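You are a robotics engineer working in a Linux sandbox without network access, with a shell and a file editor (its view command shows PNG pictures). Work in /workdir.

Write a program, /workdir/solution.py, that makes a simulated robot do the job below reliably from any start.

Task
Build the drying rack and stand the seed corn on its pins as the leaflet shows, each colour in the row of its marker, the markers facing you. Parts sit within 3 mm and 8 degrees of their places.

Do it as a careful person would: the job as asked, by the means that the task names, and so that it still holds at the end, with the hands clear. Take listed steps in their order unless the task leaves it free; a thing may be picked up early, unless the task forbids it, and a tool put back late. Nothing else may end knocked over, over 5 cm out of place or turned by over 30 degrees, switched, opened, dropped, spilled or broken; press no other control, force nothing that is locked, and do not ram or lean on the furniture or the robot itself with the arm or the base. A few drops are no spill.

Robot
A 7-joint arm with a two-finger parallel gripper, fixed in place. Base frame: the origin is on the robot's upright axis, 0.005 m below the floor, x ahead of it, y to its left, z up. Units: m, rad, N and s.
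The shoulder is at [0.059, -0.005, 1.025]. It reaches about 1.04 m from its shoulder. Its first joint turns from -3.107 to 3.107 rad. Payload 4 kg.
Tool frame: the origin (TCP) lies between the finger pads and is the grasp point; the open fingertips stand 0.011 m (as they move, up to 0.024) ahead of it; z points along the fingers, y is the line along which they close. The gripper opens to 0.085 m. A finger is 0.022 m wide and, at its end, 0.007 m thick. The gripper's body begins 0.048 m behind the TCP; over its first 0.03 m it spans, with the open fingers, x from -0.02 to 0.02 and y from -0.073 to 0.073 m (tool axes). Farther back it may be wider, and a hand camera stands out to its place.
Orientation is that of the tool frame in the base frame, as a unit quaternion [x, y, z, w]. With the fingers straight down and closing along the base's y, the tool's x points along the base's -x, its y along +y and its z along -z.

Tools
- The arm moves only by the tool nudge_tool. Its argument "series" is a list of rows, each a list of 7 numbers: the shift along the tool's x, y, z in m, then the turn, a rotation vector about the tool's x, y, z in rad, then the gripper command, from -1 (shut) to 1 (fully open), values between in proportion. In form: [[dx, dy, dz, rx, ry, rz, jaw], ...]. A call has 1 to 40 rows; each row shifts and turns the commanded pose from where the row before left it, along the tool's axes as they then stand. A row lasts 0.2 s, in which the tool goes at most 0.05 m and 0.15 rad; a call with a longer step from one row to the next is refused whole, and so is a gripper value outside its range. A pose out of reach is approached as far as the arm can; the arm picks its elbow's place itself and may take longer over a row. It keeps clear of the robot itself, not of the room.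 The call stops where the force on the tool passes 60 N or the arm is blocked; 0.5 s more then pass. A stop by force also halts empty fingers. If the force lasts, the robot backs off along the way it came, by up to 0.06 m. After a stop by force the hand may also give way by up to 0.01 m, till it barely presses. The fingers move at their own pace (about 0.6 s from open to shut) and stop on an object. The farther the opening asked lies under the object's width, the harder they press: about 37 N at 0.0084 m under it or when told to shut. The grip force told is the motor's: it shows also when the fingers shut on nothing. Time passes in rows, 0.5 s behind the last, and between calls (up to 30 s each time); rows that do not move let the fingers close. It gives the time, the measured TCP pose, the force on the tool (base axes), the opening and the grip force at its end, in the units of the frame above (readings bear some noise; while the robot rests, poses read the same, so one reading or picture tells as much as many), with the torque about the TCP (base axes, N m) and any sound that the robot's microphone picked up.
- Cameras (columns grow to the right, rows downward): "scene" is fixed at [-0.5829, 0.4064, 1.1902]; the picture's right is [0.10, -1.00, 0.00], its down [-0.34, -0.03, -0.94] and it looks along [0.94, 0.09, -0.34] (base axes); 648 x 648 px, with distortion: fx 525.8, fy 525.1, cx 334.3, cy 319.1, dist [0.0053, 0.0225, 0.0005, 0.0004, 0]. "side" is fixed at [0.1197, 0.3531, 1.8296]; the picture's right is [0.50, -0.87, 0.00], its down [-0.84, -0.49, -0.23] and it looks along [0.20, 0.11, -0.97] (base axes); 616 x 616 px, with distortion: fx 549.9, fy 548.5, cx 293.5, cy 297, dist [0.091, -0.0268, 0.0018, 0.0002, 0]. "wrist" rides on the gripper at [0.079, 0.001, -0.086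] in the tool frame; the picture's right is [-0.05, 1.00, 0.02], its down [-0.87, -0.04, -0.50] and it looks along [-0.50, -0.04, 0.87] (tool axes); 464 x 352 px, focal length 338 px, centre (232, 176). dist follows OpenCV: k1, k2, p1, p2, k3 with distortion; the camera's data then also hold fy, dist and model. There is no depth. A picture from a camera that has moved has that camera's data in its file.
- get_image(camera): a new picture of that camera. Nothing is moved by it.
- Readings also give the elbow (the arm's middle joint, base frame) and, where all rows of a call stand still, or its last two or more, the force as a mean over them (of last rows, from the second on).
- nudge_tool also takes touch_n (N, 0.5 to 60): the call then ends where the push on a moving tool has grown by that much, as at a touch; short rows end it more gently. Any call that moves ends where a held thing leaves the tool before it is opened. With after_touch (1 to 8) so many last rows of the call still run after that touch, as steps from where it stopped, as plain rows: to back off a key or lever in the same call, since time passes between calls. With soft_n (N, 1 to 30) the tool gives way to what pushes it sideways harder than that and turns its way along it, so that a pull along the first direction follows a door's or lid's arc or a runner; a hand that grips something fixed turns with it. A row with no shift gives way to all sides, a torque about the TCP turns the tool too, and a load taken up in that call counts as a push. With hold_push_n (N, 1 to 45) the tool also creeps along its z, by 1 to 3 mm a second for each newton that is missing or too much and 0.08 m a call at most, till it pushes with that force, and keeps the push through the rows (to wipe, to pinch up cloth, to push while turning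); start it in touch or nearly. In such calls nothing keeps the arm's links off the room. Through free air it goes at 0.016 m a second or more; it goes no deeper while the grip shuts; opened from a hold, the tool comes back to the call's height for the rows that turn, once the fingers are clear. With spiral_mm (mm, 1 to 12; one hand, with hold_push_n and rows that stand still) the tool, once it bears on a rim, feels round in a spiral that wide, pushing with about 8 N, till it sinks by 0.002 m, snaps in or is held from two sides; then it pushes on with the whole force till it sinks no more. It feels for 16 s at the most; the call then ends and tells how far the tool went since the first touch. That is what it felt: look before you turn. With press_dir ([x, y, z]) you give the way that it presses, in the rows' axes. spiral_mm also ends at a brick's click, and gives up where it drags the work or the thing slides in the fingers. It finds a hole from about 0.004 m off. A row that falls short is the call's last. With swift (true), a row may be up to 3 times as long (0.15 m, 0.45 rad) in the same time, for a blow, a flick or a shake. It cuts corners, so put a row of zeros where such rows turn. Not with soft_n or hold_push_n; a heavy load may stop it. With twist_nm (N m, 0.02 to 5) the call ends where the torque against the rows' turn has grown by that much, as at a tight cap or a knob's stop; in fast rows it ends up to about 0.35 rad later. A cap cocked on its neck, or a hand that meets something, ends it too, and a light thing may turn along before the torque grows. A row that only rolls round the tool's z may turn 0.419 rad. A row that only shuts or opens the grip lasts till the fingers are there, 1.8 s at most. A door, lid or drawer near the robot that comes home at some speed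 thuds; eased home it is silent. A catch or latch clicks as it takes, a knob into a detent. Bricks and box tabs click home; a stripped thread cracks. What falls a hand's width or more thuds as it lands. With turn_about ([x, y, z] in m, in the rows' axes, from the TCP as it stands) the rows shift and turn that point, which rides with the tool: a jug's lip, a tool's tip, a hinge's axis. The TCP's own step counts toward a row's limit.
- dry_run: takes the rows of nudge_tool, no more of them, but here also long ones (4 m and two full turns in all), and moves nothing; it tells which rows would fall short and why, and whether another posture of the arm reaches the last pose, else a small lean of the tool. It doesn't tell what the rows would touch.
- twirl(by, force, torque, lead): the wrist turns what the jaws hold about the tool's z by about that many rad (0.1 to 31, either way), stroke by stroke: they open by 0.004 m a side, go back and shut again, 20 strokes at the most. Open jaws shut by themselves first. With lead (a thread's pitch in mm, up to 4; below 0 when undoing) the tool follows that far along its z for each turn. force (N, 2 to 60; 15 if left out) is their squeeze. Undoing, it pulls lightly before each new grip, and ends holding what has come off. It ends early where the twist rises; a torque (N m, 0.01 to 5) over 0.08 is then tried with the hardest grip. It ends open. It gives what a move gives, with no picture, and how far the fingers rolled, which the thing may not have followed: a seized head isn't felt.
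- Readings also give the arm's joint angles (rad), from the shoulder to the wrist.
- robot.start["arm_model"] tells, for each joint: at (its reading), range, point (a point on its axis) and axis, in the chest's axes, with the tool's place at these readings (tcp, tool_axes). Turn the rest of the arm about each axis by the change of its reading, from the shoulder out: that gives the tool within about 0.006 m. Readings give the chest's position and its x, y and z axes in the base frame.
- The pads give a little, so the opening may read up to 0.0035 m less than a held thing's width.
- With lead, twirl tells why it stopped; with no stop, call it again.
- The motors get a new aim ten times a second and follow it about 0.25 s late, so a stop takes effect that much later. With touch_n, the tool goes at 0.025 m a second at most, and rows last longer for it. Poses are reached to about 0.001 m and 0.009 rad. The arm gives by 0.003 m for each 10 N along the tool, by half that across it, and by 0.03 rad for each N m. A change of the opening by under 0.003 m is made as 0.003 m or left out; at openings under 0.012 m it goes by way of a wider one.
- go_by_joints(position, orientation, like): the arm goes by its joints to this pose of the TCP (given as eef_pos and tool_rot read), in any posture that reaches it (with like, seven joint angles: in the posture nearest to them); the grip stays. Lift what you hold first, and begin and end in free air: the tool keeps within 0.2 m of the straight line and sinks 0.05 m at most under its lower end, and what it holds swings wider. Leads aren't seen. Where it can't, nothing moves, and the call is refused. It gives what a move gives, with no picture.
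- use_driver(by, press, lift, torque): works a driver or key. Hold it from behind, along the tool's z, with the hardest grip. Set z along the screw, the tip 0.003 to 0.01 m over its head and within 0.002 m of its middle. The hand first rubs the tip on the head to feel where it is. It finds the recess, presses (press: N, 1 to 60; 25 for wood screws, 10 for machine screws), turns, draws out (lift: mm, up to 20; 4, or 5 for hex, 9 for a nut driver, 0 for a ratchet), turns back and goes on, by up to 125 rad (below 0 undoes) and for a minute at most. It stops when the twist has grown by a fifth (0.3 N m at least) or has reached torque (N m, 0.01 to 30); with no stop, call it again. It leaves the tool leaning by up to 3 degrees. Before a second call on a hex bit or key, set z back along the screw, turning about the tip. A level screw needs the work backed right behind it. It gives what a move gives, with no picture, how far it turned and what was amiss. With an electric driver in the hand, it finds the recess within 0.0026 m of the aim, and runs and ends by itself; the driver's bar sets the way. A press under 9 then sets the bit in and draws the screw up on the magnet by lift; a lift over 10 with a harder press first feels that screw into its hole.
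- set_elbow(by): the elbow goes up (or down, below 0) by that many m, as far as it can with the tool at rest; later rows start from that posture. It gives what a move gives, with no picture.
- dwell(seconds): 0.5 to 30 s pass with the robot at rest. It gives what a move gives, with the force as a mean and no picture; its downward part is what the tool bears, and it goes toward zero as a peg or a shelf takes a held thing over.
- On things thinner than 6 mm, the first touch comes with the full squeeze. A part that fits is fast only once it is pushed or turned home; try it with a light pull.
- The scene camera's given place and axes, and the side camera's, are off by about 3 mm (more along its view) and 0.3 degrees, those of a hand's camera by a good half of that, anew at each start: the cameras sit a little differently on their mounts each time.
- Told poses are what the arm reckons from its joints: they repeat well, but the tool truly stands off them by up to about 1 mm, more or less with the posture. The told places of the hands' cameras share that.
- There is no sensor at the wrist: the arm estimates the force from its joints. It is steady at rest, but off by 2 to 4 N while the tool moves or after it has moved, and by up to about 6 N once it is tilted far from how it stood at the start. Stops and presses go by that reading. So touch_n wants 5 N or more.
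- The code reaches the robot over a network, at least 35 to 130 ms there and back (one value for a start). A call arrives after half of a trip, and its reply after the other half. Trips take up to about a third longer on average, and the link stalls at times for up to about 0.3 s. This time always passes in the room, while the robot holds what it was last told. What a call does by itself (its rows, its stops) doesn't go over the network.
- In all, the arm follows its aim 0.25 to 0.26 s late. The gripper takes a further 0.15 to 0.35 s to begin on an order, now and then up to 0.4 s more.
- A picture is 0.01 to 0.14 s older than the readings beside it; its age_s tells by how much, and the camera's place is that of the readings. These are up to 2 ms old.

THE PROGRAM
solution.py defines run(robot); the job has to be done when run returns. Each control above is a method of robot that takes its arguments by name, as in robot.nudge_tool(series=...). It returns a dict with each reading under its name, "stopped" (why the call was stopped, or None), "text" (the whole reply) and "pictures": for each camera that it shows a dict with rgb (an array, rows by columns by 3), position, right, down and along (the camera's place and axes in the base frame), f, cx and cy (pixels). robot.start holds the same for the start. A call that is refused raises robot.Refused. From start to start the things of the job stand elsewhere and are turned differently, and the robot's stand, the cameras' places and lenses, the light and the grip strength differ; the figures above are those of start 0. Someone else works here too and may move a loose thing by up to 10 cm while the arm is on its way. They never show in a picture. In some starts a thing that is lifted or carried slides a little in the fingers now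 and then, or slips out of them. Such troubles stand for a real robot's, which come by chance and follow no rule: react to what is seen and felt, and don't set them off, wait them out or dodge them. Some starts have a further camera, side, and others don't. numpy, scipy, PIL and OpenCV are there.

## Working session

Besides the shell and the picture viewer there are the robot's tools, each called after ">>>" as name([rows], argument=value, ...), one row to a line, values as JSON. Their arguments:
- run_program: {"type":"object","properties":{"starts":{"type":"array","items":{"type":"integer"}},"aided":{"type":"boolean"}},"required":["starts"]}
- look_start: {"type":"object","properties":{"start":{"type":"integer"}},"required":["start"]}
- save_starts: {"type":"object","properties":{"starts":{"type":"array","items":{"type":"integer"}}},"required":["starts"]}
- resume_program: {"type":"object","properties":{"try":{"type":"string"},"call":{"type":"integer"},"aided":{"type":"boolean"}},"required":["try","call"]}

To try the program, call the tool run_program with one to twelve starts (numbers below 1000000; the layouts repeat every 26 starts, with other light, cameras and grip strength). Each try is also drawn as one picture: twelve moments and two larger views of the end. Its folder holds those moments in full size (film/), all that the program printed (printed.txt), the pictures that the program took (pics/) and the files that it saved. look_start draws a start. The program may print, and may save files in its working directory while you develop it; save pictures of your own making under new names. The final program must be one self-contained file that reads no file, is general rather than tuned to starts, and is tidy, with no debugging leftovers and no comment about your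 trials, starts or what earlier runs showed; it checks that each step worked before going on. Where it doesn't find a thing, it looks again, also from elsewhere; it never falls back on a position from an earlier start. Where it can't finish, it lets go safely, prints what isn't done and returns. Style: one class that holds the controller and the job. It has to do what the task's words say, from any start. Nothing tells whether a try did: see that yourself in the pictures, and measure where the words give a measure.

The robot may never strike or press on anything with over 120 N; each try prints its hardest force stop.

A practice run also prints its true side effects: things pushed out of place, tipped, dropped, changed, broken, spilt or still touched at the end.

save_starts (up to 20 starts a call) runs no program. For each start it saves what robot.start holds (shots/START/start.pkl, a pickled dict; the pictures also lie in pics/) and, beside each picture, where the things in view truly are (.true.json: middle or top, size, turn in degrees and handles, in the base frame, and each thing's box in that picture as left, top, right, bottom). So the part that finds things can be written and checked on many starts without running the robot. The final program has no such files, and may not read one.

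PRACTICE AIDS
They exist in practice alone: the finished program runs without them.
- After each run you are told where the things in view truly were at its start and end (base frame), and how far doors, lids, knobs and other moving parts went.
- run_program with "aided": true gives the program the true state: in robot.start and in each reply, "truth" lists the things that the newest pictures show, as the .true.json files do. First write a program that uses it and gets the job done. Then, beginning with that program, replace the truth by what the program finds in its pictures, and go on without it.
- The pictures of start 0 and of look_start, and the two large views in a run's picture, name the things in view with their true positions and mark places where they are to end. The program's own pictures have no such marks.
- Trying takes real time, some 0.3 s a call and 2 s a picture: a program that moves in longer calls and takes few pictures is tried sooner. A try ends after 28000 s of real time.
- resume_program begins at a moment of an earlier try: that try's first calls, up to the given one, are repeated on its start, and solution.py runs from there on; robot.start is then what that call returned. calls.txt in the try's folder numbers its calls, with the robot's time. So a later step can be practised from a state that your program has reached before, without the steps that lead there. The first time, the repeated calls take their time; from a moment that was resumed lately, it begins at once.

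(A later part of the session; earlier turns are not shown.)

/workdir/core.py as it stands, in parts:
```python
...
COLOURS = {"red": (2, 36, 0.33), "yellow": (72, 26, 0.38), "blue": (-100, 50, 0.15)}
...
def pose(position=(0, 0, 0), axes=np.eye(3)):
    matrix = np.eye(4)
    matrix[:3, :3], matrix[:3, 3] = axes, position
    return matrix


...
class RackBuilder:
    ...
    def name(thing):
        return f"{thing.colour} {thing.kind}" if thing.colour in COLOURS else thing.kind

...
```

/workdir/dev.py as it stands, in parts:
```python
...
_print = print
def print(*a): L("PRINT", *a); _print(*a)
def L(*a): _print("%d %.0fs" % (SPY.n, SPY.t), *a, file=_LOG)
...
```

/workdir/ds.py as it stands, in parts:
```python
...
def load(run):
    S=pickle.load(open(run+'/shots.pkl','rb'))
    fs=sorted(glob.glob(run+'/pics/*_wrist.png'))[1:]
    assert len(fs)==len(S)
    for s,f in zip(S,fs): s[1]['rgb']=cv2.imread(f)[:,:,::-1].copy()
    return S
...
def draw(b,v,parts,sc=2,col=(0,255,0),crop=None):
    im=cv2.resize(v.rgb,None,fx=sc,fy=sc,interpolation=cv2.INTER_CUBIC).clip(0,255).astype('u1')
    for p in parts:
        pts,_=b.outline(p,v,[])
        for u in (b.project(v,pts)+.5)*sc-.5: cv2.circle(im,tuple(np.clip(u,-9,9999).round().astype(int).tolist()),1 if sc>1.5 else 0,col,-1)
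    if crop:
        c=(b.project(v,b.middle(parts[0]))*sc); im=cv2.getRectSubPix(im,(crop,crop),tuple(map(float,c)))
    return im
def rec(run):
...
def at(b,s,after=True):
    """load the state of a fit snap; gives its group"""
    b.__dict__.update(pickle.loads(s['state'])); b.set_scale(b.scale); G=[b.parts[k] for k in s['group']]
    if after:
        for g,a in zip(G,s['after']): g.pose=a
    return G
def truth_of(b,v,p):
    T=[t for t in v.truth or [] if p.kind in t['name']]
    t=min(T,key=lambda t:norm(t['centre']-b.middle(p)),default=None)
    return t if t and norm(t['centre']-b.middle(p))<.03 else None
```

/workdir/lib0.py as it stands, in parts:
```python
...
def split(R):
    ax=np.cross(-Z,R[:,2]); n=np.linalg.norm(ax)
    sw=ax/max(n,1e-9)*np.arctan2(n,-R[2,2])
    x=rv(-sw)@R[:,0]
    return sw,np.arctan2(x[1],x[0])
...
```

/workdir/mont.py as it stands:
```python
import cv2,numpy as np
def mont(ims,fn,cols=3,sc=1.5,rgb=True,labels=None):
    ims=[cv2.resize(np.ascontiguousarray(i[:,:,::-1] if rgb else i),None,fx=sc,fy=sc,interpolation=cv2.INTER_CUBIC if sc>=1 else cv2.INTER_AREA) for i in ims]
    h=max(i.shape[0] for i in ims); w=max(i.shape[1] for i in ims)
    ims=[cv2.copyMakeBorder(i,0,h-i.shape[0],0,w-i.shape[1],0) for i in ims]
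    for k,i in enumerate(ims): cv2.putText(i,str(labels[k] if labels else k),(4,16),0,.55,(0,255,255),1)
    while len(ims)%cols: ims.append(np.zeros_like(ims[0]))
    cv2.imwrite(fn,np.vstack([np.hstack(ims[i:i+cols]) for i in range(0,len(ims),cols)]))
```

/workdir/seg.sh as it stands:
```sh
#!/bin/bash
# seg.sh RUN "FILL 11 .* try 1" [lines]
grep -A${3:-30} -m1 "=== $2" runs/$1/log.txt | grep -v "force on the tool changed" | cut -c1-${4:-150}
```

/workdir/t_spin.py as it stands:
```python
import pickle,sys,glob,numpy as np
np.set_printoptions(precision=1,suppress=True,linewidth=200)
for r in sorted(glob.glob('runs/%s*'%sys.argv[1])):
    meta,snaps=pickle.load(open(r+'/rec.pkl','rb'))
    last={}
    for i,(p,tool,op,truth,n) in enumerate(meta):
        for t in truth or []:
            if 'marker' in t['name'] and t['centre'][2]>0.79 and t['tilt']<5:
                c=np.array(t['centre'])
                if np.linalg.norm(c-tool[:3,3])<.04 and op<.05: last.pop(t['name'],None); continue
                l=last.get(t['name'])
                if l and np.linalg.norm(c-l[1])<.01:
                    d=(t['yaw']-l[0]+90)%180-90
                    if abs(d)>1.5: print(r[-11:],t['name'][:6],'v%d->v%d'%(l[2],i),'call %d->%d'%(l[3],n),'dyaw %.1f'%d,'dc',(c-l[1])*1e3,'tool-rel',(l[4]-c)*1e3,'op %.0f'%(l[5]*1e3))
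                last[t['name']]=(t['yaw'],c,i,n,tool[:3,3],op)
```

>>> run_program(starts=[52,53,54,55,56,57,58,61,66,71], aided=true)

```text
start 52: the program ran to its end; ended at 444 s after 281 calls; force stops 0; side effects: seed side0 was dropped, not set down; picture: runs/015_start52/film.png
truly, at the start (base frame, m): drying rack base middle [0.312, 0.536, 0.753], turned -129.0 degrees; stepped side middle [0.038, 0.8, 0.795], turned 139.0 degrees; stepped side middle [0.07, 0.773, 0.795], turned 139.0 degrees; pin rail middle [0.104, 0.754, 0.772], turned -136.0 degrees; blue name marker middle [0.438, 0.328, 0.777], turned -72.0 degrees; blue corn ear middle [0.627, 0.378, 0.798], turned -32.0 degrees; blue corn ear middle [0.526, 0.16, 0.79], turned 2.0 degrees; blue corn ear middle [0.445, 0.377, 0.798], turned 4.0 degrees; pin rail middle [0.134, 0.718, 0.772], turned -131.0 degrees; yellow name marker middle [0.507, 0.311, 0.777], turned 17.0 degrees; yellow corn ear middle [0.535, 0.496, 0.79], turned 177.0 degrees; yellow corn ear middle [0.661, 0.268, 0.76], turned 17.0 degrees; yellow corn ear middle [0.49, 0.255, 0.798], turned -11.0 degrees; pin rail middle [0.174, 0.698, 0.772], turned -127.0 degrees; red name marker middle [0.597, 0.306, 0.777], turned 175.0 degrees; red corn ear middle [0.452, 0.204, 0.79], turned -19.0 degrees
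truly, at the end (base frame, m): drying rack base middle [0.31, 0.534, 0.753], turned 155.0 degrees; stepped side middle [0.118, 0.701, 0.782], turned 138.0 degrees; stepped side middle [0.427, 0.479, 0.795], turned -25.0 degrees; pin rail middle [0.103, 0.754, 0.772], turned -135.0 degrees; blue name marker middle [0.438, 0.328, 0.777], turned -72.0 degrees; blue corn ear middle [0.627, 0.378, 0.798], turned -32.0 degrees; blue corn ear middle [0.526, 0.16, 0.79], turned 2.0 degrees; blue corn ear middle [0.445, 0.377, 0.798], turned 4.0 degrees; pin rail middle [0.14, 0.713, 0.773], turned -131.0 degrees; yellow name marker middle [0.507, 0.311, 0.777], turned 17.0 degrees; yellow corn ear middle [0.535, 0.496, 0.79], turned 177.0 degrees; yellow corn ear middle [0.661, 0.268, 0.76], turned 17.0 degrees; yellow corn ear middle [0.49, 0.255, 0.798], turned -11.0 degrees; pin rail middle [0.174, 0.698, 0.772], turned -127.0 degrees; red name marker middle [0.597, 0.306, 0.777], turned 175.0 degrees; red corn ear middle [0.452, 0.204, 0.79], turned -19.0 degrees
Trying again: the side slipped out of the fingers.
Trying again: no side is within reach.
Trying again: no side is within reach.
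Trying again: no side is within reach.
Trying again: no side is within reach.
Trying again: no side is within reach.
Not in place: side, rail, rail, rail, red marker, yellow marker, blue marker, red ear, red ear, red ear, yellow ear, yellow ear, yellow ear, blue ear, blue ear, blue ear

start 53: the program ran to its end; ended at 374 s after 202 calls; force stops 0; side effects: none; picture: runs/015_start53/film.png
truly, at the start (base frame, m): drying rack base middle [0.445, 0.316, 0.757], turned -54.0 degrees; stepped side middle [0.172, 0.605, 0.799], turned 129.0 degrees; stepped side middle [0.199, 0.572, 0.799], turned 129.0 degrees; pin rail middle [0.232, 0.534, 0.775], turned -142.0 degrees; blue name marker middle [0.498, 0.095, 0.781], turned 13.0 degrees; blue corn ear middle [0.815, 0.187, 0.794], turned -165.0 degrees; blue corn ear middle [0.604, 0.013, 0.802], turned -115.0 degrees; blue corn ear middle [0.566, 0.126, 0.802], turned 115.0 degrees; pin rail middle [0.258, 0.495, 0.775], turned 41.0 degrees; yellow name marker middle [0.529, 0.038, 0.781], turned 130.0 degrees; yellow corn ear middle [0.612, 0.361, 0.794], turned -30.0 degrees; yellow corn ear middle [0.693, 0.122, 0.802], turned 6.0 degrees; yellow corn ear middle [0.63, 0.075, 0.802], turned 141.0 degrees; pin rail middle [0.281, 0.463, 0.775], turned -140.0 degrees; red name marker middle [0.8, 0.083, 0.773], turned -66.0 degrees; red corn ear middle [0.583, -0.086, 0.794], turned -171.0 degrees
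truly, at the end (base frame, m): drying rack base middle [0.445, 0.317, 0.757], turned -54.0 degrees; stepped side middle [0.523, 0.21, 0.799], turned -54.0 degrees; stepped side middle [0.318, 0.471, 0.78], turned -56.0 degrees; pin rail middle [0.232, 0.534, 0.775], turned -142.0 degrees; blue name marker middle [0.498, 0.095, 0.781], turned 13.0 degrees; blue corn ear middle [0.815, 0.187, 0.794], turned -165.0 degrees; blue corn ear middle [0.604, 0.013, 0.802], turned -115.0 degrees; blue corn ear middle [0.566, 0.126, 0.802], turned 115.0 degrees; pin rail middle [0.258, 0.495, 0.775], turned 41.0 degrees; yellow name marker middle [0.529, 0.038, 0.781], turned 130.0 degrees; yellow corn ear middle [0.612, 0.361, 0.794], turned -30.0 degrees; yellow corn ear middle [0.693, 0.122, 0.802], turned 6.0 degrees; yellow corn ear middle [0.63, 0.075, 0.802], turned 141.0 degrees; pin rail middle [0.281, 0.463, 0.775], turned -140.0 degrees; red name marker middle [0.8, 0.083, 0.773], turned -66.0 degrees; red corn ear middle [0.583, -0.086, 0.794], turned -171.0 degrees
Trying again: the side slipped out of the fingers.
Trying again: no side is within reach.
Trying again: no side is within reach.
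Trying again: no side is within reach.
Trying again: no side is within reach.
Trying again: no side is within reach.
Not in place: side, rail, rail, rail, red marker, yellow marker, blue marker, red ear, red ear, red ear, yellow ear, yellow ear, yellow ear, blue ear, blue ear, blue ear

start 54: the program ran to its end; ended at 1785 s after 1103 calls; force stops 0; side effects: none; picture: runs/015_start54/film.png
truly, at the start (base frame, m): drying rack base middle [0.36, 0.476, 0.758], turned 83.0 degrees; stepped side middle [0.008, 0.715, 0.798], turned 145.0 degrees; stepped side middle [0.043, 0.695, 0.798], turned 145.0 degrees; pin rail middle [0.077, 0.678, 0.776], turned -127.0 degrees; red name marker middle [0.592, 0.22, 0.781], turned 71.0 degrees; red corn ear middle [0.675, 0.349, 0.801], turned 111.0 degrees; red corn ear middle [0.547, 0.399, 0.801], turned 35.0 degrees; red corn ear middle [0.745, 0.429, 0.794], turned -145.0 degrees; pin rail middle [0.115, 0.649, 0.776], turned -125.0 degrees; yellow name marker middle [0.56, 0.165, 0.773], turned -60.0 degrees; yellow corn ear middle [0.62, 0.51, 0.794], turned 58.0 degrees; yellow corn ear middle [0.594, 0.312, 0.801], turned -88.0 degrees; yellow corn ear middle [0.662, 0.258, 0.794], turned 17.0 degrees; pin rail middle [0.144, 0.625, 0.776], turned -125.0 degrees; blue name marker middle [0.453, 0.246, 0.773], turned 12.0 degrees; blue corn ear middle [0.651, 0.462, 0.794], turned -14.0 degrees
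truly, at the end (base frame, m): drying rack base middle [0.359, 0.483, 0.758], turned 150.0 degrees; stepped side middle [0.25, 0.547, 0.798], turned -30.0 degrees; stepped side middle [0.468, 0.419, 0.798], turned -30.0 degrees; pin rail middle [0.332, 0.436, 0.8], turned -30.0 degrees; red name marker middle [0.254, 0.482, 0.822], turned -31.0 degrees; red corn ear middle [0.358, 0.421, 0.842], turned 175.0 degrees; red corn ear middle [0.306, 0.451, 0.842], turned 98.0 degrees; red corn ear middle [0.409, 0.391, 0.842], turned -98.0 degrees; pin rail middle [0.387, 0.53, 0.845], turned 150.0 degrees; yellow name marker middle [0.282, 0.528, 0.844], turned 149.0 degrees; yellow corn ear middle [0.437, 0.437, 0.865], turned -175.0 degrees; yellow corn ear middle [0.333, 0.498, 0.865], turned -26.0 degrees; yellow corn ear middle [0.386, 0.468, 0.865], turned 150.0 degrees; pin rail middle [0.359, 0.483, 0.822], turned 150.0 degrees; blue name marker middle [0.309, 0.575, 0.867], turned 150.0 degrees; blue corn ear middle [0.464, 0.484, 0.887], turned 17.0 degrees
Trying again: the rail slipped out of the fingers.
Trying again: the blue marker slipped out of the fingers.
Trying again: no blue marker is within reach.
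Trying again: no blue marker is within reach.
Trying again: the blue marker slipped out of the fingers.
Trying again: the yellow ear slipped out of the fingers.
The rack is built and filled.

start 55: the program ran to its end; ended at 1701 s after 1030 calls; force stops 0; side effects: none; picture: runs/015_start55/film.png
truly, at the start (base frame, m): drying rack base middle [0.418, 0.443, 0.749], turned -53.0 degrees; stepped side middle [0.161, 0.733, 0.791], turned 125.0 degrees; stepped side middle [0.185, 0.699, 0.791], turned 125.0 degrees; pin rail middle [0.216, 0.658, 0.767], turned -142.0 degrees; blue name marker middle [0.423, 0.194, 0.773], turned -41.0 degrees; blue corn ear middle [0.692, 0.312, 0.786], turned -149.0 degrees; blue corn ear middle [0.623, 0.158, 0.794], turned -98.0 degrees; blue corn ear middle [0.464, 0.242, 0.794], turned -147.0 degrees; pin rail middle [0.238, 0.629, 0.767], turned 37.0 degrees; yellow name marker middle [0.429, 0.113, 0.765], turned 109.0 degrees; yellow corn ear middle [0.631, 0.402, 0.786], turned 138.0 degrees; yellow corn ear middle [0.684, 0.118, 0.786], turned 144.0 degrees; yellow corn ear middle [0.701, 0.193, 0.794], turned 119.0 degrees; pin rail middle [0.258, 0.594, 0.767], turned -145.0 degrees; red name marker middle [0.569, 0.037, 0.765], turned -40.0 degrees; red corn ear middle [0.511, 0.149, 0.794], turned -171.0 degrees
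truly, at the end (base frame, m): drying rack base middle [0.418, 0.443, 0.749], turned -53.0 degrees; stepped side middle [0.338, 0.548, 0.791], turned -53.0 degrees; stepped side middle [0.497, 0.337, 0.791], turned -53.0 degrees; pin rail middle [0.463, 0.477, 0.84], turned 127.0 degrees; blue name marker middle [0.316, 0.484, 0.816], turned -53.0 degrees; blue corn ear middle [0.43, 0.335, 0.837], turned -56.0 degrees; blue corn ear middle [0.391, 0.384, 0.837], turned -28.0 degrees; blue corn ear middle [0.354, 0.435, 0.837], turned -99.0 degrees; pin rail middle [0.417, 0.443, 0.816], turned -53.0 degrees; yellow name marker middle [0.36, 0.518, 0.839], turned -53.0 degrees; yellow corn ear middle [0.473, 0.368, 0.861], turned 169.0 degrees; yellow corn ear middle [0.398, 0.468, 0.861], turned 130.0 degrees; yellow corn ear middle [0.436, 0.417, 0.861], turned -106.0 degrees; pin rail middle [0.373, 0.409, 0.793], turned 127.0 degrees; red name marker middle [0.407, 0.551, 0.863], turned 127.0 degrees; red corn ear middle [0.482, 0.453, 0.884], turned 23.0 degrees
Trying again: the rail slipped out of the fingers.
Trying again: the red marker slipped out of the fingers.
Trying again: the fingers did not get hold of the red marker.
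Trying again: the fingers did not get hold of the red marker.
Trying again: the fingers did not get hold of the red marker.
Trying again: the fingers did not get hold of the red marker.
Trying again: the fingers did not get hold of the red marker.
Trying again: the fingers did not get hold of the red marker.
Trying again: the fingers did not get hold of the red marker.
Trying again: the fingers did not get hold of the red marker.
Trying again: the fingers did not get hold of the red marker.
Trying again: the blue ear slipped out of the fingers.
The rack is built and filled.

start 56: the program ran to its end; ended at 1405 s after 853 calls; force stops 0; side effects: none; picture: runs/015_start56/film.png
truly, at the start (base frame, m): drying rack base middle [0.383, 0.358, 0.752], turned -141.0 degrees; stepped side middle [0.14, 0.671, 0.793], turned 121.0 degrees; stepped side middle [0.161, 0.635, 0.793], turned 121.0 degrees; pin rail middle [0.178, 0.587, 0.77], turned -152.0 degrees; red name marker middle [0.697, 0.096, 0.768], turned -88.0 degrees; red corn ear middle [0.644, 0.091, 0.796], turned -178.0 degrees; red corn ear middle [0.552, 0.199, 0.796], turned -72.0 degrees; red corn ear middle [0.408, 0.061, 0.789], turned -124.0 degrees; pin rail middle [0.199, 0.562, 0.77], turned -153.0 degrees; yellow name marker middle [0.618, 0.032, 0.768], turned 112.0 degrees; yellow corn ear middle [0.561, 0.298, 0.789], turned -68.0 degrees; yellow corn ear middle [0.533, 0.089, 0.796], turned 100.0 degrees; yellow corn ear middle [0.764, 0.167, 0.789], turned 128.0 degrees; pin rail middle [0.23, 0.533, 0.77], turned -156.0 degrees; blue name marker middle [0.427, 0.11, 0.775], turned 129.0 degrees; blue corn ear middle [0.666, 0.2, 0.796], turned 46.0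 degrees
truly, at the end (base frame, m): drying rack base middle [0.368, 0.361, 0.752], turned 140.0 degrees; stepped side middle [0.27, 0.444, 0.793], turned -40.0 degrees; stepped side middle [0.467, 0.277, 0.793], turned -40.0 degrees; pin rail middle [0.404, 0.403, 0.841], turned 140.0 degrees; red name marker middle [0.263, 0.378, 0.817], turned -39.0 degrees; red corn ear middle [0.308, 0.339, 0.838], turned -116.0 degrees; red corn ear middle [0.356, 0.299, 0.838], turned 65.0 degrees; red corn ear middle [0.402, 0.26, 0.838], turned -122.0 degrees; pin rail middle [0.368, 0.361, 0.818], turned 140.0 degrees; yellow name marker middle [0.297, 0.42, 0.84], turned -40.0 degrees; yellow corn ear middle [0.344, 0.381, 0.861], turned -7.0 degrees; yellow corn ear middle [0.39, 0.341, 0.861], turned -155.0 degrees; yellow corn ear middle [0.437, 0.301, 0.861], turned -171.0 degrees; pin rail middle [0.332, 0.319, 0.795], turned 140.0 degrees; blue name marker middle [0.333, 0.462, 0.863], turned 140.0 degrees; blue corn ear middle [0.475, 0.344, 0.884], turned 47.0 degrees
Trying again: the rail slipped out of the fingers.
Trying again: the rail did not go home.
Trying again: the yellow marker slipped out of the fingers.
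Trying again: the red ear slipped out of the fingers.
The rack is built and filled.

start 57: the program ran to its end; ended at 1608 s after 1021 calls; force stops 0; side effects: seed rail1 was dropped, not set down; picture: runs/015_start57/film.png
truly, at the start (base frame, m): drying rack base middle [0.262, 0.541, 0.741], turned 63.0 degrees; stepped side middle [-0.052, 0.755, 0.781], turned 136.0 degrees; stepped side middle [-0.024, 0.727, 0.781], turned 136.0 degrees; pin rail middle [-0.001, 0.707, 0.759], turned -135.0 degrees; red name marker middle [0.408, 0.261, 0.756], turned -54.0 degrees; red corn ear middle [0.635, 0.357, 0.777], turned 65.0 degrees; red corn ear middle [0.501, 0.456, 0.784], turned -98.0 degrees; red corn ear middle [0.564, 0.384, 0.784], turned -101.0 degrees; pin rail middle [0.033, 0.675, 0.759], turned -137.0 degrees; yellow name marker middle [0.559, 0.248, 0.756], turned -5.0 degrees; yellow corn ear middle [0.516, 0.575, 0.777], turned -93.0 degrees; yellow corn ear middle [0.474, 0.354, 0.784], turned 138.0 degrees; yellow corn ear middle [0.501, 0.21, 0.777], turned 78.0 degrees; pin rail middle [0.07, 0.655, 0.759], turned -140.0 degrees; blue name marker middle [0.398, 0.33, 0.764], turned 10.0 degrees; blue corn ear middle [0.593, 0.461, 0.784], turned -170.0 degrees
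truly, at the end (base frame, m): drying rack base middle [0.229, 0.511, 0.741], turned -19.0 degrees; stepped side middle [0.111, 0.552, 0.781], turned -19.0 degrees; stepped side middle [0.348, 0.471, 0.781], turned -19.0 degrees; pin rail middle [0.212, 0.46, 0.783], turned 161.0 degrees; red name marker middle [0.127, 0.488, 0.804], turned 162.0 degrees; red corn ear middle [0.24, 0.451, 0.825], turned 89.0 degrees; red corn ear middle [0.295, 0.431, 0.825], turned 23.0 degrees; red corn ear middle [0.183, 0.47, 0.825], turned -9.0 degrees; pin rail middle [0.207, 0.629, 0.79], turned -164.0 degrees; yellow name marker middle [0.145, 0.541, 0.827], turned -19.0 degrees; yellow corn ear middle [0.314, 0.483, 0.847], turned 14.0 degrees; yellow corn ear middle [0.257, 0.503, 0.847], turned 141.0 degrees; yellow corn ear middle [0.201, 0.521, 0.847], turned 79.0 degrees; pin rail middle [0.229, 0.512, 0.805], turned 161.0 degrees; blue name marker middle [0.398, 0.33, 0.764], turned 10.0 degrees; blue corn ear middle [0.593, 0.461, 0.784], turned -170.0 degrees
Trying again: the base is no longer where it was.
Trying again: the rail slipped out of the fingers.
Trying again: no rail is within reach.
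Trying again: the fingers did not get hold of the rail.
Trying again: the fingers did not get hold of the rail.
Trying again: the fingers did not get hold of the rail.
Trying again: the fingers did not get hold of the rail.
Trying again: the rail is no longer where it was.
Trying again: the fingers did not get hold of the rail.
Trying again: the fingers did not get hold of the rail.
Trying again: the rail is no longer where it was.
Trying again: the fingers did not get hold of the rail.
Trying again: the fingers did not get hold of the rail.
Trying again: the rail is no longer where it was.
Trying again: the fingers did not get hold of the rail.
Trying again: the rail is no longer where it was.
Trying again: the red ear slipped out of the fingers.
Not in place: rail, blue marker, blue ear, blue ear, blue ear

start 58: the program ran to its end; ended at 2760 s after 1584 calls; force stops 0; side effects: none; picture: runs/015_start58/film.png
truly, at the start (base frame, m): drying rack base middle [0.408, 0.399, 0.752], turned 45.0 degrees; stepped side middle [0.217, 0.652, 0.792], turned 131.0 degrees; stepped side middle [0.243, 0.622, 0.792], turned 131.0 degrees; pin rail middle [0.275, 0.6, 0.769], turned -137.0 degrees; red name marker middle [0.688, 0.031, 0.774], turned 83.0 degrees; red corn ear middle [0.831, 0.142, 0.787], turned -122.0 degrees; red corn ear middle [0.635, 0.24, 0.795], turned 80.0 degrees; red corn ear middle [0.523, 0.076, 0.787], turned 94.0 degrees; pin rail middle [0.296, 0.56, 0.769], turned -139.0 degrees; yellow name marker middle [0.711, 0.116, 0.774], turned -74.0 degrees; yellow corn ear middle [0.63, 0.389, 0.787], turned -16.0 degrees; yellow corn ear middle [0.7, 0.192, 0.795], turned -49.0 degrees; yellow corn ear middle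 [0.85, 0.227, 0.787], turned -70.0 degrees; pin rail middle [0.325, 0.536, 0.769], turned -141.0 degrees; blue name marker middle [0.551, 0.137, 0.774], turned 171.0 degrees; blue corn ear middle [0.772, 0.266, 0.787], turned 119.0 degrees
truly, at the end (base frame, m): drying rack base middle [0.438, 0.374, 0.752], turned 135.0 degrees; stepped side middle [0.349, 0.462, 0.792], turned -45.0 degrees; stepped side middle [0.526, 0.286, 0.792], turned -45.0 degrees; pin rail middle [0.4, 0.335, 0.793], turned 135.0 degrees; red name marker middle [0.337, 0.399, 0.815], turned -45.0 degrees; red corn ear middle [0.463, 0.272, 0.836], turned -36.0 degrees; red corn ear middle [0.421, 0.314, 0.836], turned -180.0 degrees; red corn ear middle [0.378, 0.356, 0.836], turned 150.0 degrees; pin rail middle [0.438, 0.374, 0.816], turned 135.0 degrees; yellow name marker middle [0.375, 0.437, 0.838], turned -45.0 degrees; yellow corn ear middle [0.501, 0.311, 0.858], turned -49.0 degrees; yellow corn ear middle [0.417, 0.395, 0.858], turned 82.0 degrees; yellow corn ear middle [0.458, 0.352, 0.858], turned 1.0 degrees; pin rail middle [0.476, 0.412, 0.838], turned -45.0 degrees; blue name marker middle [0.413, 0.474, 0.86], turned 135.0 degrees; blue corn ear middle [0.454, 0.433, 0.88], turned -108.0 degrees
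Trying again: the rail slipped out of the fingers.
Trying again: the yellow marker slipped out of the fingers.
Trying again: the yellow ear slipped out of the fingers.
The rack is built and filled.

start 61: the program ran to its end; ended at 1565 s after 933 calls; force stops 0; side effects: none; picture: runs/015_start61/film.png
truly, at the start (base frame, m): drying rack base middle [0.304, 0.453, 0.749], turned 59.0 degrees; stepped side middle [-0.044, 0.686, 0.792], turned 138.0 degrees; stepped side middle [-0.012, 0.658, 0.792], turned 138.0 degrees; pin rail middle [0.022, 0.641, 0.768], turned -138.0 degrees; red name marker middle [0.638, 0.156, 0.749], turned 55.0 degrees; red corn ear middle [0.653, 0.306, 0.795], turned 122.0 degrees; red corn ear middle [0.505, 0.356, 0.795], turned 37.0 degrees; red corn ear middle [0.419, 0.18, 0.787], turned -146.0 degrees; pin rail middle [0.052, 0.6, 0.768], turned -132.0 degrees; yellow name marker middle [0.474, 0.155, 0.765], turned -151.0 degrees; yellow corn ear middle [0.557, 0.485, 0.787], turned -155.0 degrees; yellow corn ear middle [0.53, 0.211, 0.795], turned 32.0 degrees; yellow corn ear middle [0.549, 0.12, 0.787], turned 75.0 degrees; pin rail middle [0.089, 0.576, 0.768], turned -128.0 degrees; blue name marker middle [0.431, 0.24, 0.773], turned 67.0 degrees; blue corn ear middle [0.572, 0.363, 0.795], turned -82.0 degrees
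truly, at the end (base frame, m): drying rack base middle [0.305, 0.454, 0.749], turned 155.0 degrees; stepped side middle [0.186, 0.511, 0.792], turned -25.0 degrees; stepped side middle [0.426, 0.397, 0.792], turned -25.0 degrees; pin rail middle [0.282, 0.402, 0.794], turned 155.0 degrees; red name marker middle [0.197, 0.442, 0.817], turned -26.0 degrees; red corn ear middle [0.368, 0.362, 0.838], turned -101.0 degrees; red corn ear middle [0.311, 0.389, 0.838], turned -155.0 degrees; red corn ear middle [0.253, 0.416, 0.838], turned -83.0 degrees; pin rail middle [0.33, 0.505, 0.841], turned 155.0 degrees; yellow name marker middle [0.22, 0.494, 0.84], turned 155.0 degrees; yellow corn ear middle [0.392, 0.412, 0.862], turned -149.0 degrees; yellow corn ear middle [0.278, 0.467, 0.862], turned 94.0 degrees; yellow corn ear middle [0.334, 0.44, 0.862], turned 140.0 degrees; pin rail middle [0.306, 0.453, 0.817], turned 155.0 degrees; blue name marker middle [0.245, 0.546, 0.864], turned -26.0 degrees; blue corn ear middle [0.302, 0.519, 0.886], turned -78.0 degrees
Trying again: the rail slipped out of the fingers.
Trying again: the blue ear slipped out of the fingers.
Trying again: the yellow ear slipped out of the fingers.
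The rack is built and filled.

start 66: the program ran to its end; ended at 1264 s after 772 calls; force stops 0; side effects: none; picture: runs/015_start66/film.png
truly, at the start (base frame, m): drying rack base middle [0.321, 0.451, 0.75], turned -42.0 degrees; stepped side middle [-0.001, 0.659, 0.791], turned 153.0 degrees; stepped side middle [0.036, 0.641, 0.791], turned 153.0 degrees; pin rail middle [0.074, 0.616, 0.768], turned -116.0 degrees; red name marker middle [0.577, 0.177, 0.773], turned -133.0 degrees; red corn ear middle [0.66, 0.331, 0.794], turned -105.0 degrees; red corn ear middle [0.495, 0.362, 0.794], turned 175.0 degrees; red corn ear middle [0.536, 0.264, 0.794], turned 146.0 degrees; pin rail middle [0.111, 0.603, 0.768], turned -117.0 degrees; yellow name marker middle [0.535, 0.201, 0.773], turned 95.0 degrees; yellow corn ear middle [0.484, 0.547, 0.787], turned -159.0 degrees; yellow corn ear middle [0.573, 0.315, 0.794], turned -11.0 degrees; yellow corn ear middle [0.528, 0.11, 0.787], turned -27.0 degrees; pin rail middle [0.151, 0.577, 0.768], turned -115.0 degrees; blue name marker middle [0.42, 0.23, 0.773], turned -107.0 degrees; blue corn ear middle [0.626, 0.445, 0.787], turned 82.0 degrees
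truly, at the end (base frame, m): drying rack base middle [0.321, 0.451, 0.75], turned -42.0 degrees; stepped side middle [0.226, 0.538, 0.791], turned -42.0 degrees; stepped side middle [0.417, 0.364, 0.791], turned -42.0 degrees; pin rail middle [0.359, 0.492, 0.839], turned 138.0 degrees; red name marker middle [0.215, 0.471, 0.815], turned 138.0 degrees; red corn ear middle [0.351, 0.349, 0.836], turned -87.0 degrees; red corn ear middle [0.261, 0.431, 0.836], turned -137.0 degrees; red corn ear middle [0.306, 0.389, 0.836], turned -165.0 degrees; pin rail middle [0.321, 0.451, 0.816], turned -42.0 degrees; yellow name marker middle [0.252, 0.512, 0.838], turned -42.0 degrees; yellow corn ear middle [0.388, 0.389, 0.859], turned -157.0 degrees; yellow corn ear middle [0.298, 0.471, 0.859], turned -7.0 degrees; yellow corn ear middle [0.343, 0.43, 0.859], turned 6.0 degrees; pin rail middle [0.284, 0.41, 0.793], turned 138.0 degrees; blue name marker middle [0.291, 0.554, 0.861], turned 138.0 degrees; blue corn ear middle [0.428, 0.431, 0.882], turned 145.0 degrees
Trying again: the rail slipped out of the fingers.
Trying again: the red marker slipped out of the fingers.
Trying again: the red ear slipped out of the fingers.
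The rack is built and filled.

start 71: the program ran to its end; ended at 2748 s after 1651 calls; force stops 0; side effects: none; picture: runs/015_start71/film.png
truly, at the start (base frame, m): drying rack base middle [0.515, 0.283, 0.743], turned -72.0 degrees; stepped side middle [0.26, 0.613, 0.785], turned 117.0 degrees; stepped side middle [0.279, 0.576, 0.785], turned 117.0 degrees; pin rail middle [0.299, 0.537, 0.761], turned -153.0 degrees; blue name marker middle [0.451, 0.053, 0.753], turned 133.0 degrees; blue corn ear middle [0.735, 0.075, 0.788], turned -71.0 degrees; blue corn ear middle [0.724, -0.11, 0.749], turned -154.0 degrees; blue corn ear middle [0.535, 0.058, 0.788], turned 132.0 degrees; pin rail middle [0.316, 0.508, 0.761], turned -153.0 degrees; yellow name marker middle [0.564, -0.154, 0.759], turned 113.0 degrees; yellow corn ear middle [0.721, 0.19, 0.78], turned 61.0 degrees; yellow corn ear middle [0.686, 0.043, 0.788], turned -87.0 degrees; yellow corn ear middle [0.812, 0.026, 0.78], turned -150.0 degrees; pin rail middle [0.336, 0.463, 0.761], turned -153.0 degrees; red name marker middle [0.621, -0.095, 0.767], turned 35.0 degrees; red corn ear middle [0.575, -0.039, 0.788], turned -120.0 degrees
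truly, at the end (base frame, m): drying rack base middle [0.516, 0.284, 0.743], turned -72.0 degrees; stepped side middle [0.477, 0.408, 0.785], turned -72.0 degrees; stepped side middle [0.555, 0.159, 0.785], turned -72.0 degrees; pin rail middle [0.569, 0.301, 0.833], turned 107.0 degrees; blue name marker middle [0.356, 0.525, 0.761], turned -180.0 degrees; blue corn ear middle [0.452, 0.295, 0.83], turned -55.0 degrees; blue corn ear middle [0.471, 0.237, 0.83], turned 47.0 degrees; blue corn ear middle [0.49, 0.177, 0.83], turned 138.0 degrees; pin rail middle [0.515, 0.283, 0.81], turned 107.0 degrees; yellow name marker middle [0.488, 0.372, 0.832], turned -72.0 degrees; yellow corn ear middle [0.524, 0.253, 0.854], turned 60.0 degrees; yellow corn ear middle [0.506, 0.312, 0.854], turned -87.0 degrees; yellow corn ear middle [0.543, 0.194, 0.854], turned -88.0 degrees; pin rail middle [0.462, 0.266, 0.787], turned 107.0 degrees; red name marker middle [0.541, 0.39, 0.856], turned -72.0 degrees; red corn ear middle [0.579, 0.271, 0.877], turned 75.0 degrees
Trying again: the rail slipped out of the fingers.
Trying again: the blue marker did not go home.
Trying again: the blue marker did not go home.
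Trying again: the blue marker did not go home.
Trying again: the blue marker did not go home.
Trying again: the blue marker did not go home.
Trying again: the blue marker did not go home.
Trying again: the blue marker did not go home.
Trying again: the blue marker did not go home.
Trying again: the blue marker did not go home.
Trying again: the blue marker did not go home.
Trying again: the blue marker did not go home.
Trying again: the blue marker did not go home.
Trying again: the blue marker did not go home.
Trying again: the blue marker did not go home.
Trying again: the blue marker did not go home.
Trying again: the blue marker did not go home.
Trying again: the blue marker did not go home.
Trying again: the blue marker did not go home.
Trying again: the blue marker did not go home.
Trying again: the blue marker did not go home.
Trying again: the red ear slipped out of the fingers.
Trying again: the blue ear slipped out of the fingers.
Not in place: blue marker
```

```bash
cd /workdir && export OMP_NUM_THREADS=1 && sed -i 's/^def print(\*a): L("PRINT", \*a); _print(\*a)/def print(*a): L("PRINT", *a); "Trying" in a[0] or _print(*a)/' dev.py && python3 t_spin.py 015; ./seg.sh 015_start71 "FILL 7 .* try 1" 150 190 | grep -v "refit .* ear" | grep -v "refit .* 0.[89]. d" | tr -s ' ' | head -24; grep "hunt.*marker blue" runs/015_start71/log.txt | head -3
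```

```text
015_start58 blue n v152->v153 call 492->501 dyaw 7.0 dc [0. 0. 0.] tool-rel [-39.4 -36.2  50.4] op 7
015_start58 red na v220->v221 call 764->772 dyaw 7.0 dc [1. 1. 0.] tool-rel [ 79.5  -5.9 120.3] op 45
015_start58 blue n v309->v310 call 1164->1173 dyaw 6.0 dc [1. 1. 0.] tool-rel [ 81.3 -83.3  75.8] op 29
015_start58 blue n v326->v327 call 1233->1242 dyaw 6.0 dc [0. 0. 0.] tool-rel [ 126.2 -125.    79.2] op 29
015_start58 red na v336->v337 call 1271->1280 dyaw 18.0 dc [0. 0. 0.] tool-rel [ 78.8  76.3 123.4] op 7
015_start58 blue n v346->v347 call 1307->1316 dyaw 6.0 dc [1. 1. 0.] tool-rel [-76.1 -76.   26.9] op 7
015_start58 red na v370->v371 call 1406->1415 dyaw 12.0 dc [0. 1. 0.] tool-rel [121.  -52.   98.6] op 28
433 731s === FILL 7 blue marker try 1 s#34
441 742s f#764 refit blue marker v119 0.55 d [-1. 0.8 -5.1] [ 1.5 -0.2 3. ] TRUE[ 4.5 -3.8 1.4] t64
441 742s f#765 refit blue marker v119 0.50 d [ 1.2 0.5 -0.5] [-0. 0. -0.7] TRUE[ 5.7 -3.4 4.5] t64
441 742s pick s#35 blue marker [456.9 50.0 733.1 | yaw -39.49 tilt 0.04] sure 0.49 cost 0.0 gap 23/9 lean 0/0 strain 0.0/0.0 [ 0. 0. 52.]
445 748s f#766 refit blue marker v122 0.58 d [ 0.4 -2.5 -0. ] [-0. 0. -5.4] TRUE[ 8.4 -0.3 4.4] t64
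450 756s held w 7.7 32.6
452 761s hold f#767 v123 0.42 0.48 0.52 foot [0. 0. 0.] rot 0.0 TRUE[8.6 0.4 4.5] t64 -> TRUE[8.6 0.4 4.5] t64
455 766s lower short 16.9 xy [-0.7 -0. ] F [-1.0, -0.2, 0.4] JAM
457 768s hold f#772 v124 0.43 0.49 0.53 foot [0. 0. 0.] rot 0.0 TRUE[9.1 0.5 3.8] t64 -> TRUE[9.1 0.5 3.8] t64
460 773s lower short 16.1 xy [0.2 1.1] F [-0.1, 1.4, 0.6] JAM
461 775s PRINT Trying again: the blue marker did not go home.
464 780s hold f#777 v125 0.52 0.57 0.61 foot [ 0.3 -0. -1. ] rot 0.1 TRUE[7.6 0.1 4.1] t64 -> TRUE[7.8 0. 3.1] t64
467 786s lower short -2.0 xy [-0.4 -0.6] F [-1.8, 0.6, 0.4] 
475 798s seat rail ok [-0.1 -0.5 1.4 | yaw -0.11 tilt 0.70] f#781 v127 0.90
475 798s seat red marker ok [-0.8 0.4 3.0 | yaw 0.50 tilt 0.76] f#782 v127 0.89
475 798s seat yellow marker ok [-0.3 0.4 3.3 | yaw 0.02 tilt 0.85] f#783 v127 0.86
475 798s === FILL 7 blue marker try 2 s#36
482 807s f#784 refit blue marker v128 0.62 d [-2.2 -0.2 -1.4] [ 0.7 -1.3 0.8] TRUE[ 3.2 -4.9 1.5] t64
482 807s f#785 refit blue marker v128 0.60 d [-0.5 -0. 0.1] [-0. -0. 0.1] TRUE[ 2.8 -4.5 5. ] t64
482 807s pick s#37 blue marker [363.3 525.8 741.6 | yaw 1.33 tilt 0.01] sure 0.58 cost 0.0 gap 40/9 lean 0/0 strain 0.0/0.0 [ 0. 0. 52.]
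486 814s f#786 refit blue marker v131 0.63 d [3.2 0.1 0. ] [ 0. -0. -3.2] TRUE[ 8.5 -0.2 5. ] t64
491 822s held w 7.7 33.0
493 826s hold f#787 v132 0.38 0.50 0.53 foot [0. 0. 0.] rot 0.0 TRUE[9.5 0.9 5.6] t64 -> TRUE[9.5 0.9 5.6] t64
496 831s lower short 19.5 xy [0.9 1.3] F [-0.4, 2.0, 1.2] JAM
55 88s hunt s#8 marker blue 1 v9-22 [] MISSING
55 88s hunt s#9 marker blue 1 v9-22 ['0.60'] 
```

```bash
cd /workdir && export OMP_NUM_THREADS=1 && cat > last.py <<'E'
"""python3 last.py RUN:kind[:nth snap from end or f#N] ... -> crops with fitted outline"""
from ds import *
import sys
ims=[];lab=[]
for a in sys.argv[1:]:
    r,kind,*n=a.split(':'); b,V,S=rec(glob.glob('runs/%s_start%s'%tuple(r.split('/')))[0])
    I=[i for i,s in enumerate(S) if 'inspect' in s['who'] and len(s['views'])>2] if not n else [int(n[0])]
    for i in I[::-1]:
        p=at(b,S[i])[0]
        if kind in b.name(p).replace(' ','_'): break
    for v in S[i]['views'][:2]: ims.append(draw(b,V[v],[p],2 if p.colour in COLOURS else 1.2,crop=300)); lab.append('%s f%d %.2f'%(r,i,S[i]['r']))
    print(a,i,p.pose[:3,3],p.pose[2,:3],truth_of(b,V[v],p) and truth_of(b,V[v],p)['tilt'])
mont(ims,'v/a.png',4,1,labels=lab)
E
grep -m3 -B6 "did not get hold" runs/015_start55/log.txt | grep -E "pick|>>|red marker v" | cut -c1-200 | tr -s ' ' | tail -5; grep -m2 -B6 "did not get hold" runs/015_start57/log.txt | grep -E "pick|>>|rail v" | cut -c1-200 | tr -s ' '
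```

```text
382 630s f#652 refit red marker v108 0.79 d [ 0.1 -0.3 -0.1] [-0. -0. 0.] TRUE[-1.4 0.4 -0.8] t101
398 654s f#667 refit red marker v113 0.81 d [-0.2 0.2 -1.2] [0.2 0.6 0.2] TRUE[-1.5 0.7 -2. ] t101
398 654s f#668 refit red marker v113 0.80 d [ 0.2 0.1 -0.5] [-0. -0. -0.1] TRUE[-1.3 0.7 -0.8] t101
398 654s pick s#33 red marker [575.9 156.4 759.9 | yaw -67.34 tilt 101.00] sure 0.79 cost 8.5 gap 12/14 lean 4/4 strain 0.9/0.2 [ 0. 19. 32.]
402 667s f#669 refit red marker v114 0.89 d [ 0.6 0.2 -0.1] [-0. 0. -0.1] TRUE[ 0.7 -0.6 -0.9] t101
449 763s f#1218 refit rail v162 0.54 d [ 6.8 4.4 -1.4] [-15.2 3.8 -0.5] TRUE[-18.2 -13.3 19.2] t0
449 763s pick s#34 rail [236.6 490.7 805.7 | yaw -19.17 tilt 4.72] sure 0.53 cost 1.4 gap 3/26 lean 10/10 strain 0.0/0.0 [ 3. 0. 26.]
453 770s f#1219 refit rail v165 0.46 d [-0.8 0.6 -0.1] [-0. -0. -0.1] TRUE[ 12.1 -18.1 19.1] t0
470 794s f#1225 refit rail v168 0.55 d [-1.8 1.3 -0.9] [-1. 1.5 0.2] TRUE[-17.2 -10.3 18.1] t0
470 794s pick s#36 rail [233.5 492.3 804.6 | yaw -19.07 tilt 3.04] sure 0.54 cost 1.2 gap 3/26 lean 3/0 strain 0.0/0.0 [ 0. 0. 26.]
474 801s f#1226 refit rail v171 0.56 d [-2.3 0.4 -0.1] [ 0. -0. -0.2] TRUE[ 8. -17.6 18. ] t0
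```

```bash
cd /workdir && export OMP_NUM_THREADS=1 && python3 last.py 015/71:marker:764 015/55:marker:668 015/52:side 015/53:side 015/57:rail:1218; grep -E "DROP|hunt|pick s.* rail|reach" runs/015_start57/log.txt | sed -n 11,22p | cut -c1-160
```

```text
015/71:marker:764 764 [0.46 0.05 0.73] [ 0.02 -0.04  1.  ] 64
015/55:marker:668 668 [0.58 0.16 0.76] [ 0.    0.98 -0.19] 101
015/52:side 668 [0.58 0.16 0.76] [ 0.    0.98 -0.19] None
015/53:side 668 [0.58 0.16 0.76] [ 0.    0.98 -0.19] None
015/57:rail:1218 1218 [0.24 0.49 0.81] [0.03 0.08 1.  ] 0
250 377s pick s#19 rail [68.8 654.7 741.3 | yaw 40.11 tilt 0.06] sure 0.91 cost 0.7 gap 5/27 lean 0/0 strain 0.0/0.0 [-0.  0. 26.]
280 424s pick s#21 rail [32.1 674.2 741.8 | yaw 42.65 tilt 0.01] sure 0.90 cost 0.1 gap 9/26 lean 0/0 strain 0.0/0.0 [-0.  0. 26.]
291 444s DROP 4 rail 9 13 [203.6 591.8 891.2 | yaw -5.62 tilt 0.10]
304 461s hunt s#22 rail wood 1 v92-97 [] MISSING
304 461s hunt s#23 rail wood 1 v92-97 [] MISSING
343 530s hunt s#24 rail wood 1 v98-115 [] MISSING
343 530s hunt s#25 rail wood 1 v98-115 ['0.57'] 
361 580s hunt s#27 rail wood 1 v118-123 [] MISSING
361 580s hunt s#28 rail wood 1 v118-123 [] MISSING
398 647s hunt s#29 rail wood 1 v124-141 [] MISSING
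398 647s hunt s#30 rail wood 1 v124-141 [] MISSING
398 647s PRINT Trying again: no rail is within reach.
```

View /workdir/v/a.png

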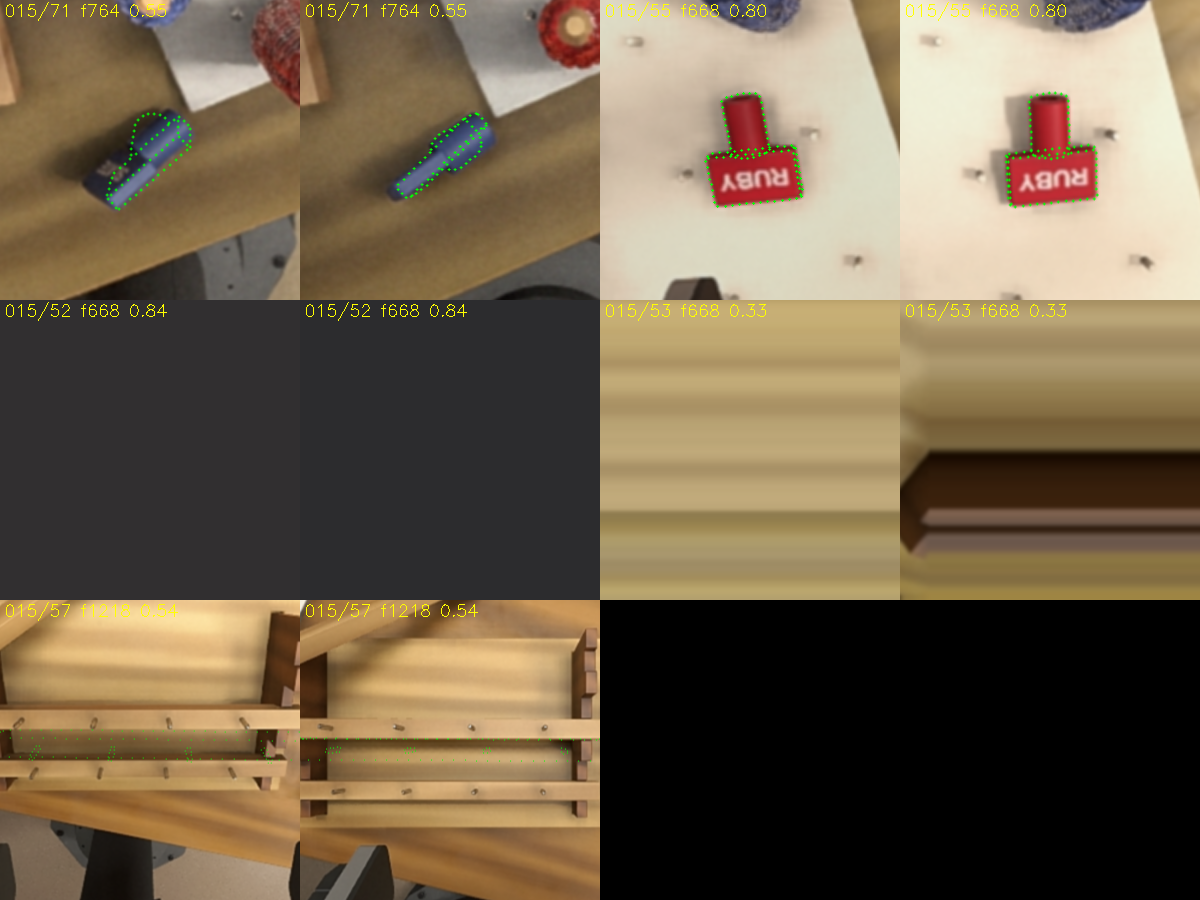

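```bash
cd /workdir && export OMP_NUM_THREADS=1 && for r in 52 53; do grep -A30 DROP runs/015_start$r/log.txt | grep -E "DROP|hunt|side v|reach" | head -7 | cut -c1-160 | tr -s ' '; done; sed -i "s/'inspect' in s\['who'\] and len(s\['views'\])>2/len(s['views'])>1/" last.py; python3 last.py 015/52:side 015/53:side
```

```text
203 313s DROP 1 side 6 13 [137.0 690.4 820.6 | yaw -121.84 tilt 0.09]
211 322s f#483 refit side v70 0.30 d [-3.2 -4.1 1.3] [ 0.1 -0.2 3.8] TRUE[-12.8 -17.3 5.3] t51
211 322s f#484 refit side v70 0.32 d [-2.3 1.7 -0.2] [ 0. -0. 2.] TRUE[-11.4 -14.8 11.7] t51
217 331s f#485 refit side v74 0.34 d [10.5 -2. -9.1] [-2.6 2. -3.4] 
217 331s f#486 refit side v70 0.33 d [ 3. 1. -6.1] [-2. -0.4 2.7] 
217 331s f#487 refit side v74 0.33 d [1.1 4.8 4. ] [1.4 1.3 0.3] 
217 331s f#488 refit side v69 0.36 d [-1.7 0.2 -3.7] [-0. 1.6 -0.2] 
127 235s DROP 1 side 21 27 [347.4 448.2 824.5 | yaw 65.50 tilt 0.04]
134 244s f#526 refit side v43 0.20 d [ 0.3 -6. -0.4] [ 0.3 0. -2.8] 
134 244s f#527 refit side v42 0.20 d [-0.3 -1.1 -0.2] [ 0. 0. -0.3] 
140 252s f#534 refit side v43 0.31 d [9.2 0.8 1.6] [-0.8 -4.9 -3.5] 
140 252s f#535 refit side v43 0.23 d [-0.5 -8.9 -1.2] [-2.5 -4.1 -0.1] 
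140 252s f#536 refit side v42 0.33 d [ 6.8 10.4 -7.8] [-2.2 0.1 -1.1] 
140 252s f#537 refit side v43 0.30 d [-0.4 -1.4 2. ] [-2.2 -1.2 -1.2] 
015/52:side 698 [0.43 0.48 0.75] [-0. -0.  1.] 0
015/53:side 742 [0.52 0.21 0.75] [-0.01 -0.    1.  ] 0
```

View /workdir/v/a.png

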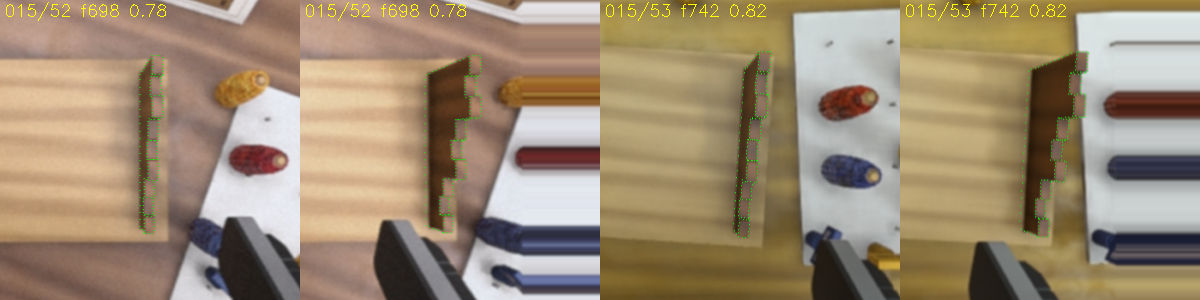

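>>> save_starts(starts=[78,79,80,81,82,83,84,85,86,87,88,89,90,91,92,93,94,95,96,97])

```text
shots/78: start.pkl, pics/000_scene.true.json, pics/000_wrist.true.json, pics/000_side.true.json
shots/79: start.pkl, pics/000_scene.true.json, pics/000_wrist.true.json, pics/000_side.true.json
shots/80: start.pkl, pics/000_scene.true.json, pics/000_wrist.true.json, pics/000_side.true.json
shots/81: start.pkl, pics/000_scene.true.json, pics/000_wrist.true.json, pics/000_side.true.json
shots/82: start.pkl, pics/000_scene.true.json, pics/000_wrist.true.json, pics/000_side.true.json
shots/83: start.pkl, pics/000_scene.true.json, pics/000_wrist.true.json, pics/000_side.true.json
shots/84: start.pkl, pics/000_scene.true.json, pics/000_wrist.true.json, pics/000_side.true.json
shots/85: start.pkl, pics/000_scene.true.json, pics/000_wrist.true.json, pics/000_side.true.json
start 86: the simulator could not run this start; take another
shots/87: start.pkl, pics/000_scene.true.json, pics/000_wrist.true.json, pics/000_side.true.json
shots/88: start.pkl, pics/000_scene.true.json, pics/000_wrist.true.json, pics/000_side.true.json
shots/89: start.pkl, pics/000_scene.true.json, pics/000_wrist.true.json, pics/000_side.true.json
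shots/90: start.pkl, pics/000_scene.true.json, pics/000_wrist.true.json, pics/000_side.true.json
shots/91: start.pkl, pics/000_scene.true.json, pics/000_wrist.true.json, pics/000_side.true.json
shots/92: start.pkl, pics/000_scene.true.json, pics/000_wrist.true.json, pics/000_side.true.json
shots/93: start.pkl, pics/000_scene.true.json, pics/000_wrist.true.json, pics/000_side.true.json
shots/94: start.pkl, pics/000_scene.true.json, pics/000_wrist.true.json, pics/000_side.true.json
shots/95: start.pkl, pics/000_scene.true.json, pics/000_wrist.true.json, pics/000_side.true.json
shots/96: start.pkl, pics/000_scene.true.json, pics/000_wrist.true.json, pics/000_side.true.json
shots/97: start.pkl, pics/000_scene.true.json, pics/000_wrist.true.json, pics/000_side.true.json
```

```bash
cd /workdir && export OMP_NUM_THREADS=1 && cat > t_tilts.py <<'E'
import json,glob,os
o=[]
for s in sorted((int(d) for d in os.listdir('shots')),key=lambda s:(s%26,s)):
    T={}
    for f in glob.glob('shots/%d/pics/*.true.json'%s):
        J=json.load(open(f))
        for t in (J if isinstance(J,list) else J.get('things',[])): T[tuple(t['centre'])]=t
    x=['%s%d'%(t['name'].split()[-1][0],t['tilt']) for t in T.values() if t.get('tilt',0)>1]
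    if x: o.append('%d(%d):%s'%(s,s%26,','.join(x)))
print(' '.join(o))
E
python3 t_tilts.py; grep hunt runs/015_start5[23]/log.txt | grep "side wood 1" | cut -d' ' -f4- | awk 'NR<6 || NR>0 && /\x27/' | head -14; python3 - <<'E'
from ds import *
im=[]
for r,v in((52,70),(53,43),(57,96)):
    b,V,S=rec('runs/015_start%d'%r); im.append(V[v].raw); print([(t['tilt'],t['centre']) for t in V[v].truth if t['tilt']>5])
mont(im,'v/a.png',3,1)
E
```

```text
0(0):e92,e92 78(0):e92 2(2):e92 80(2):e92 7(7):m101 85(7):m101 8(8):e92,e92 9(9):m101 87(9):m101 12(12):r6 90(12):r6 13(13):e92 91(13):e92 16(16):e78,m102 94(16):e80,m103 19(19):m101,e92 97(19):m101,e92
s#9 side wood 1 v9-22 ['0.73'] 
s#17 side wood 1 v69-74 [] MISSING
s#18 side wood 1 v69-74 ['0.76L'] 
s#15 side wood 1 v42-47 [] MISSING
s#16 side wood 1 v42-47 ['0.76L'] 
[(51, [0.118, 0.701, 0.782]), (25, [0.14, 0.713, 0.773]), (92, [0.661, 0.268, 0.76])]
[(47, [0.318, 0.471, 0.78])]
[(127, [0.205, 0.629, 0.789])]
```

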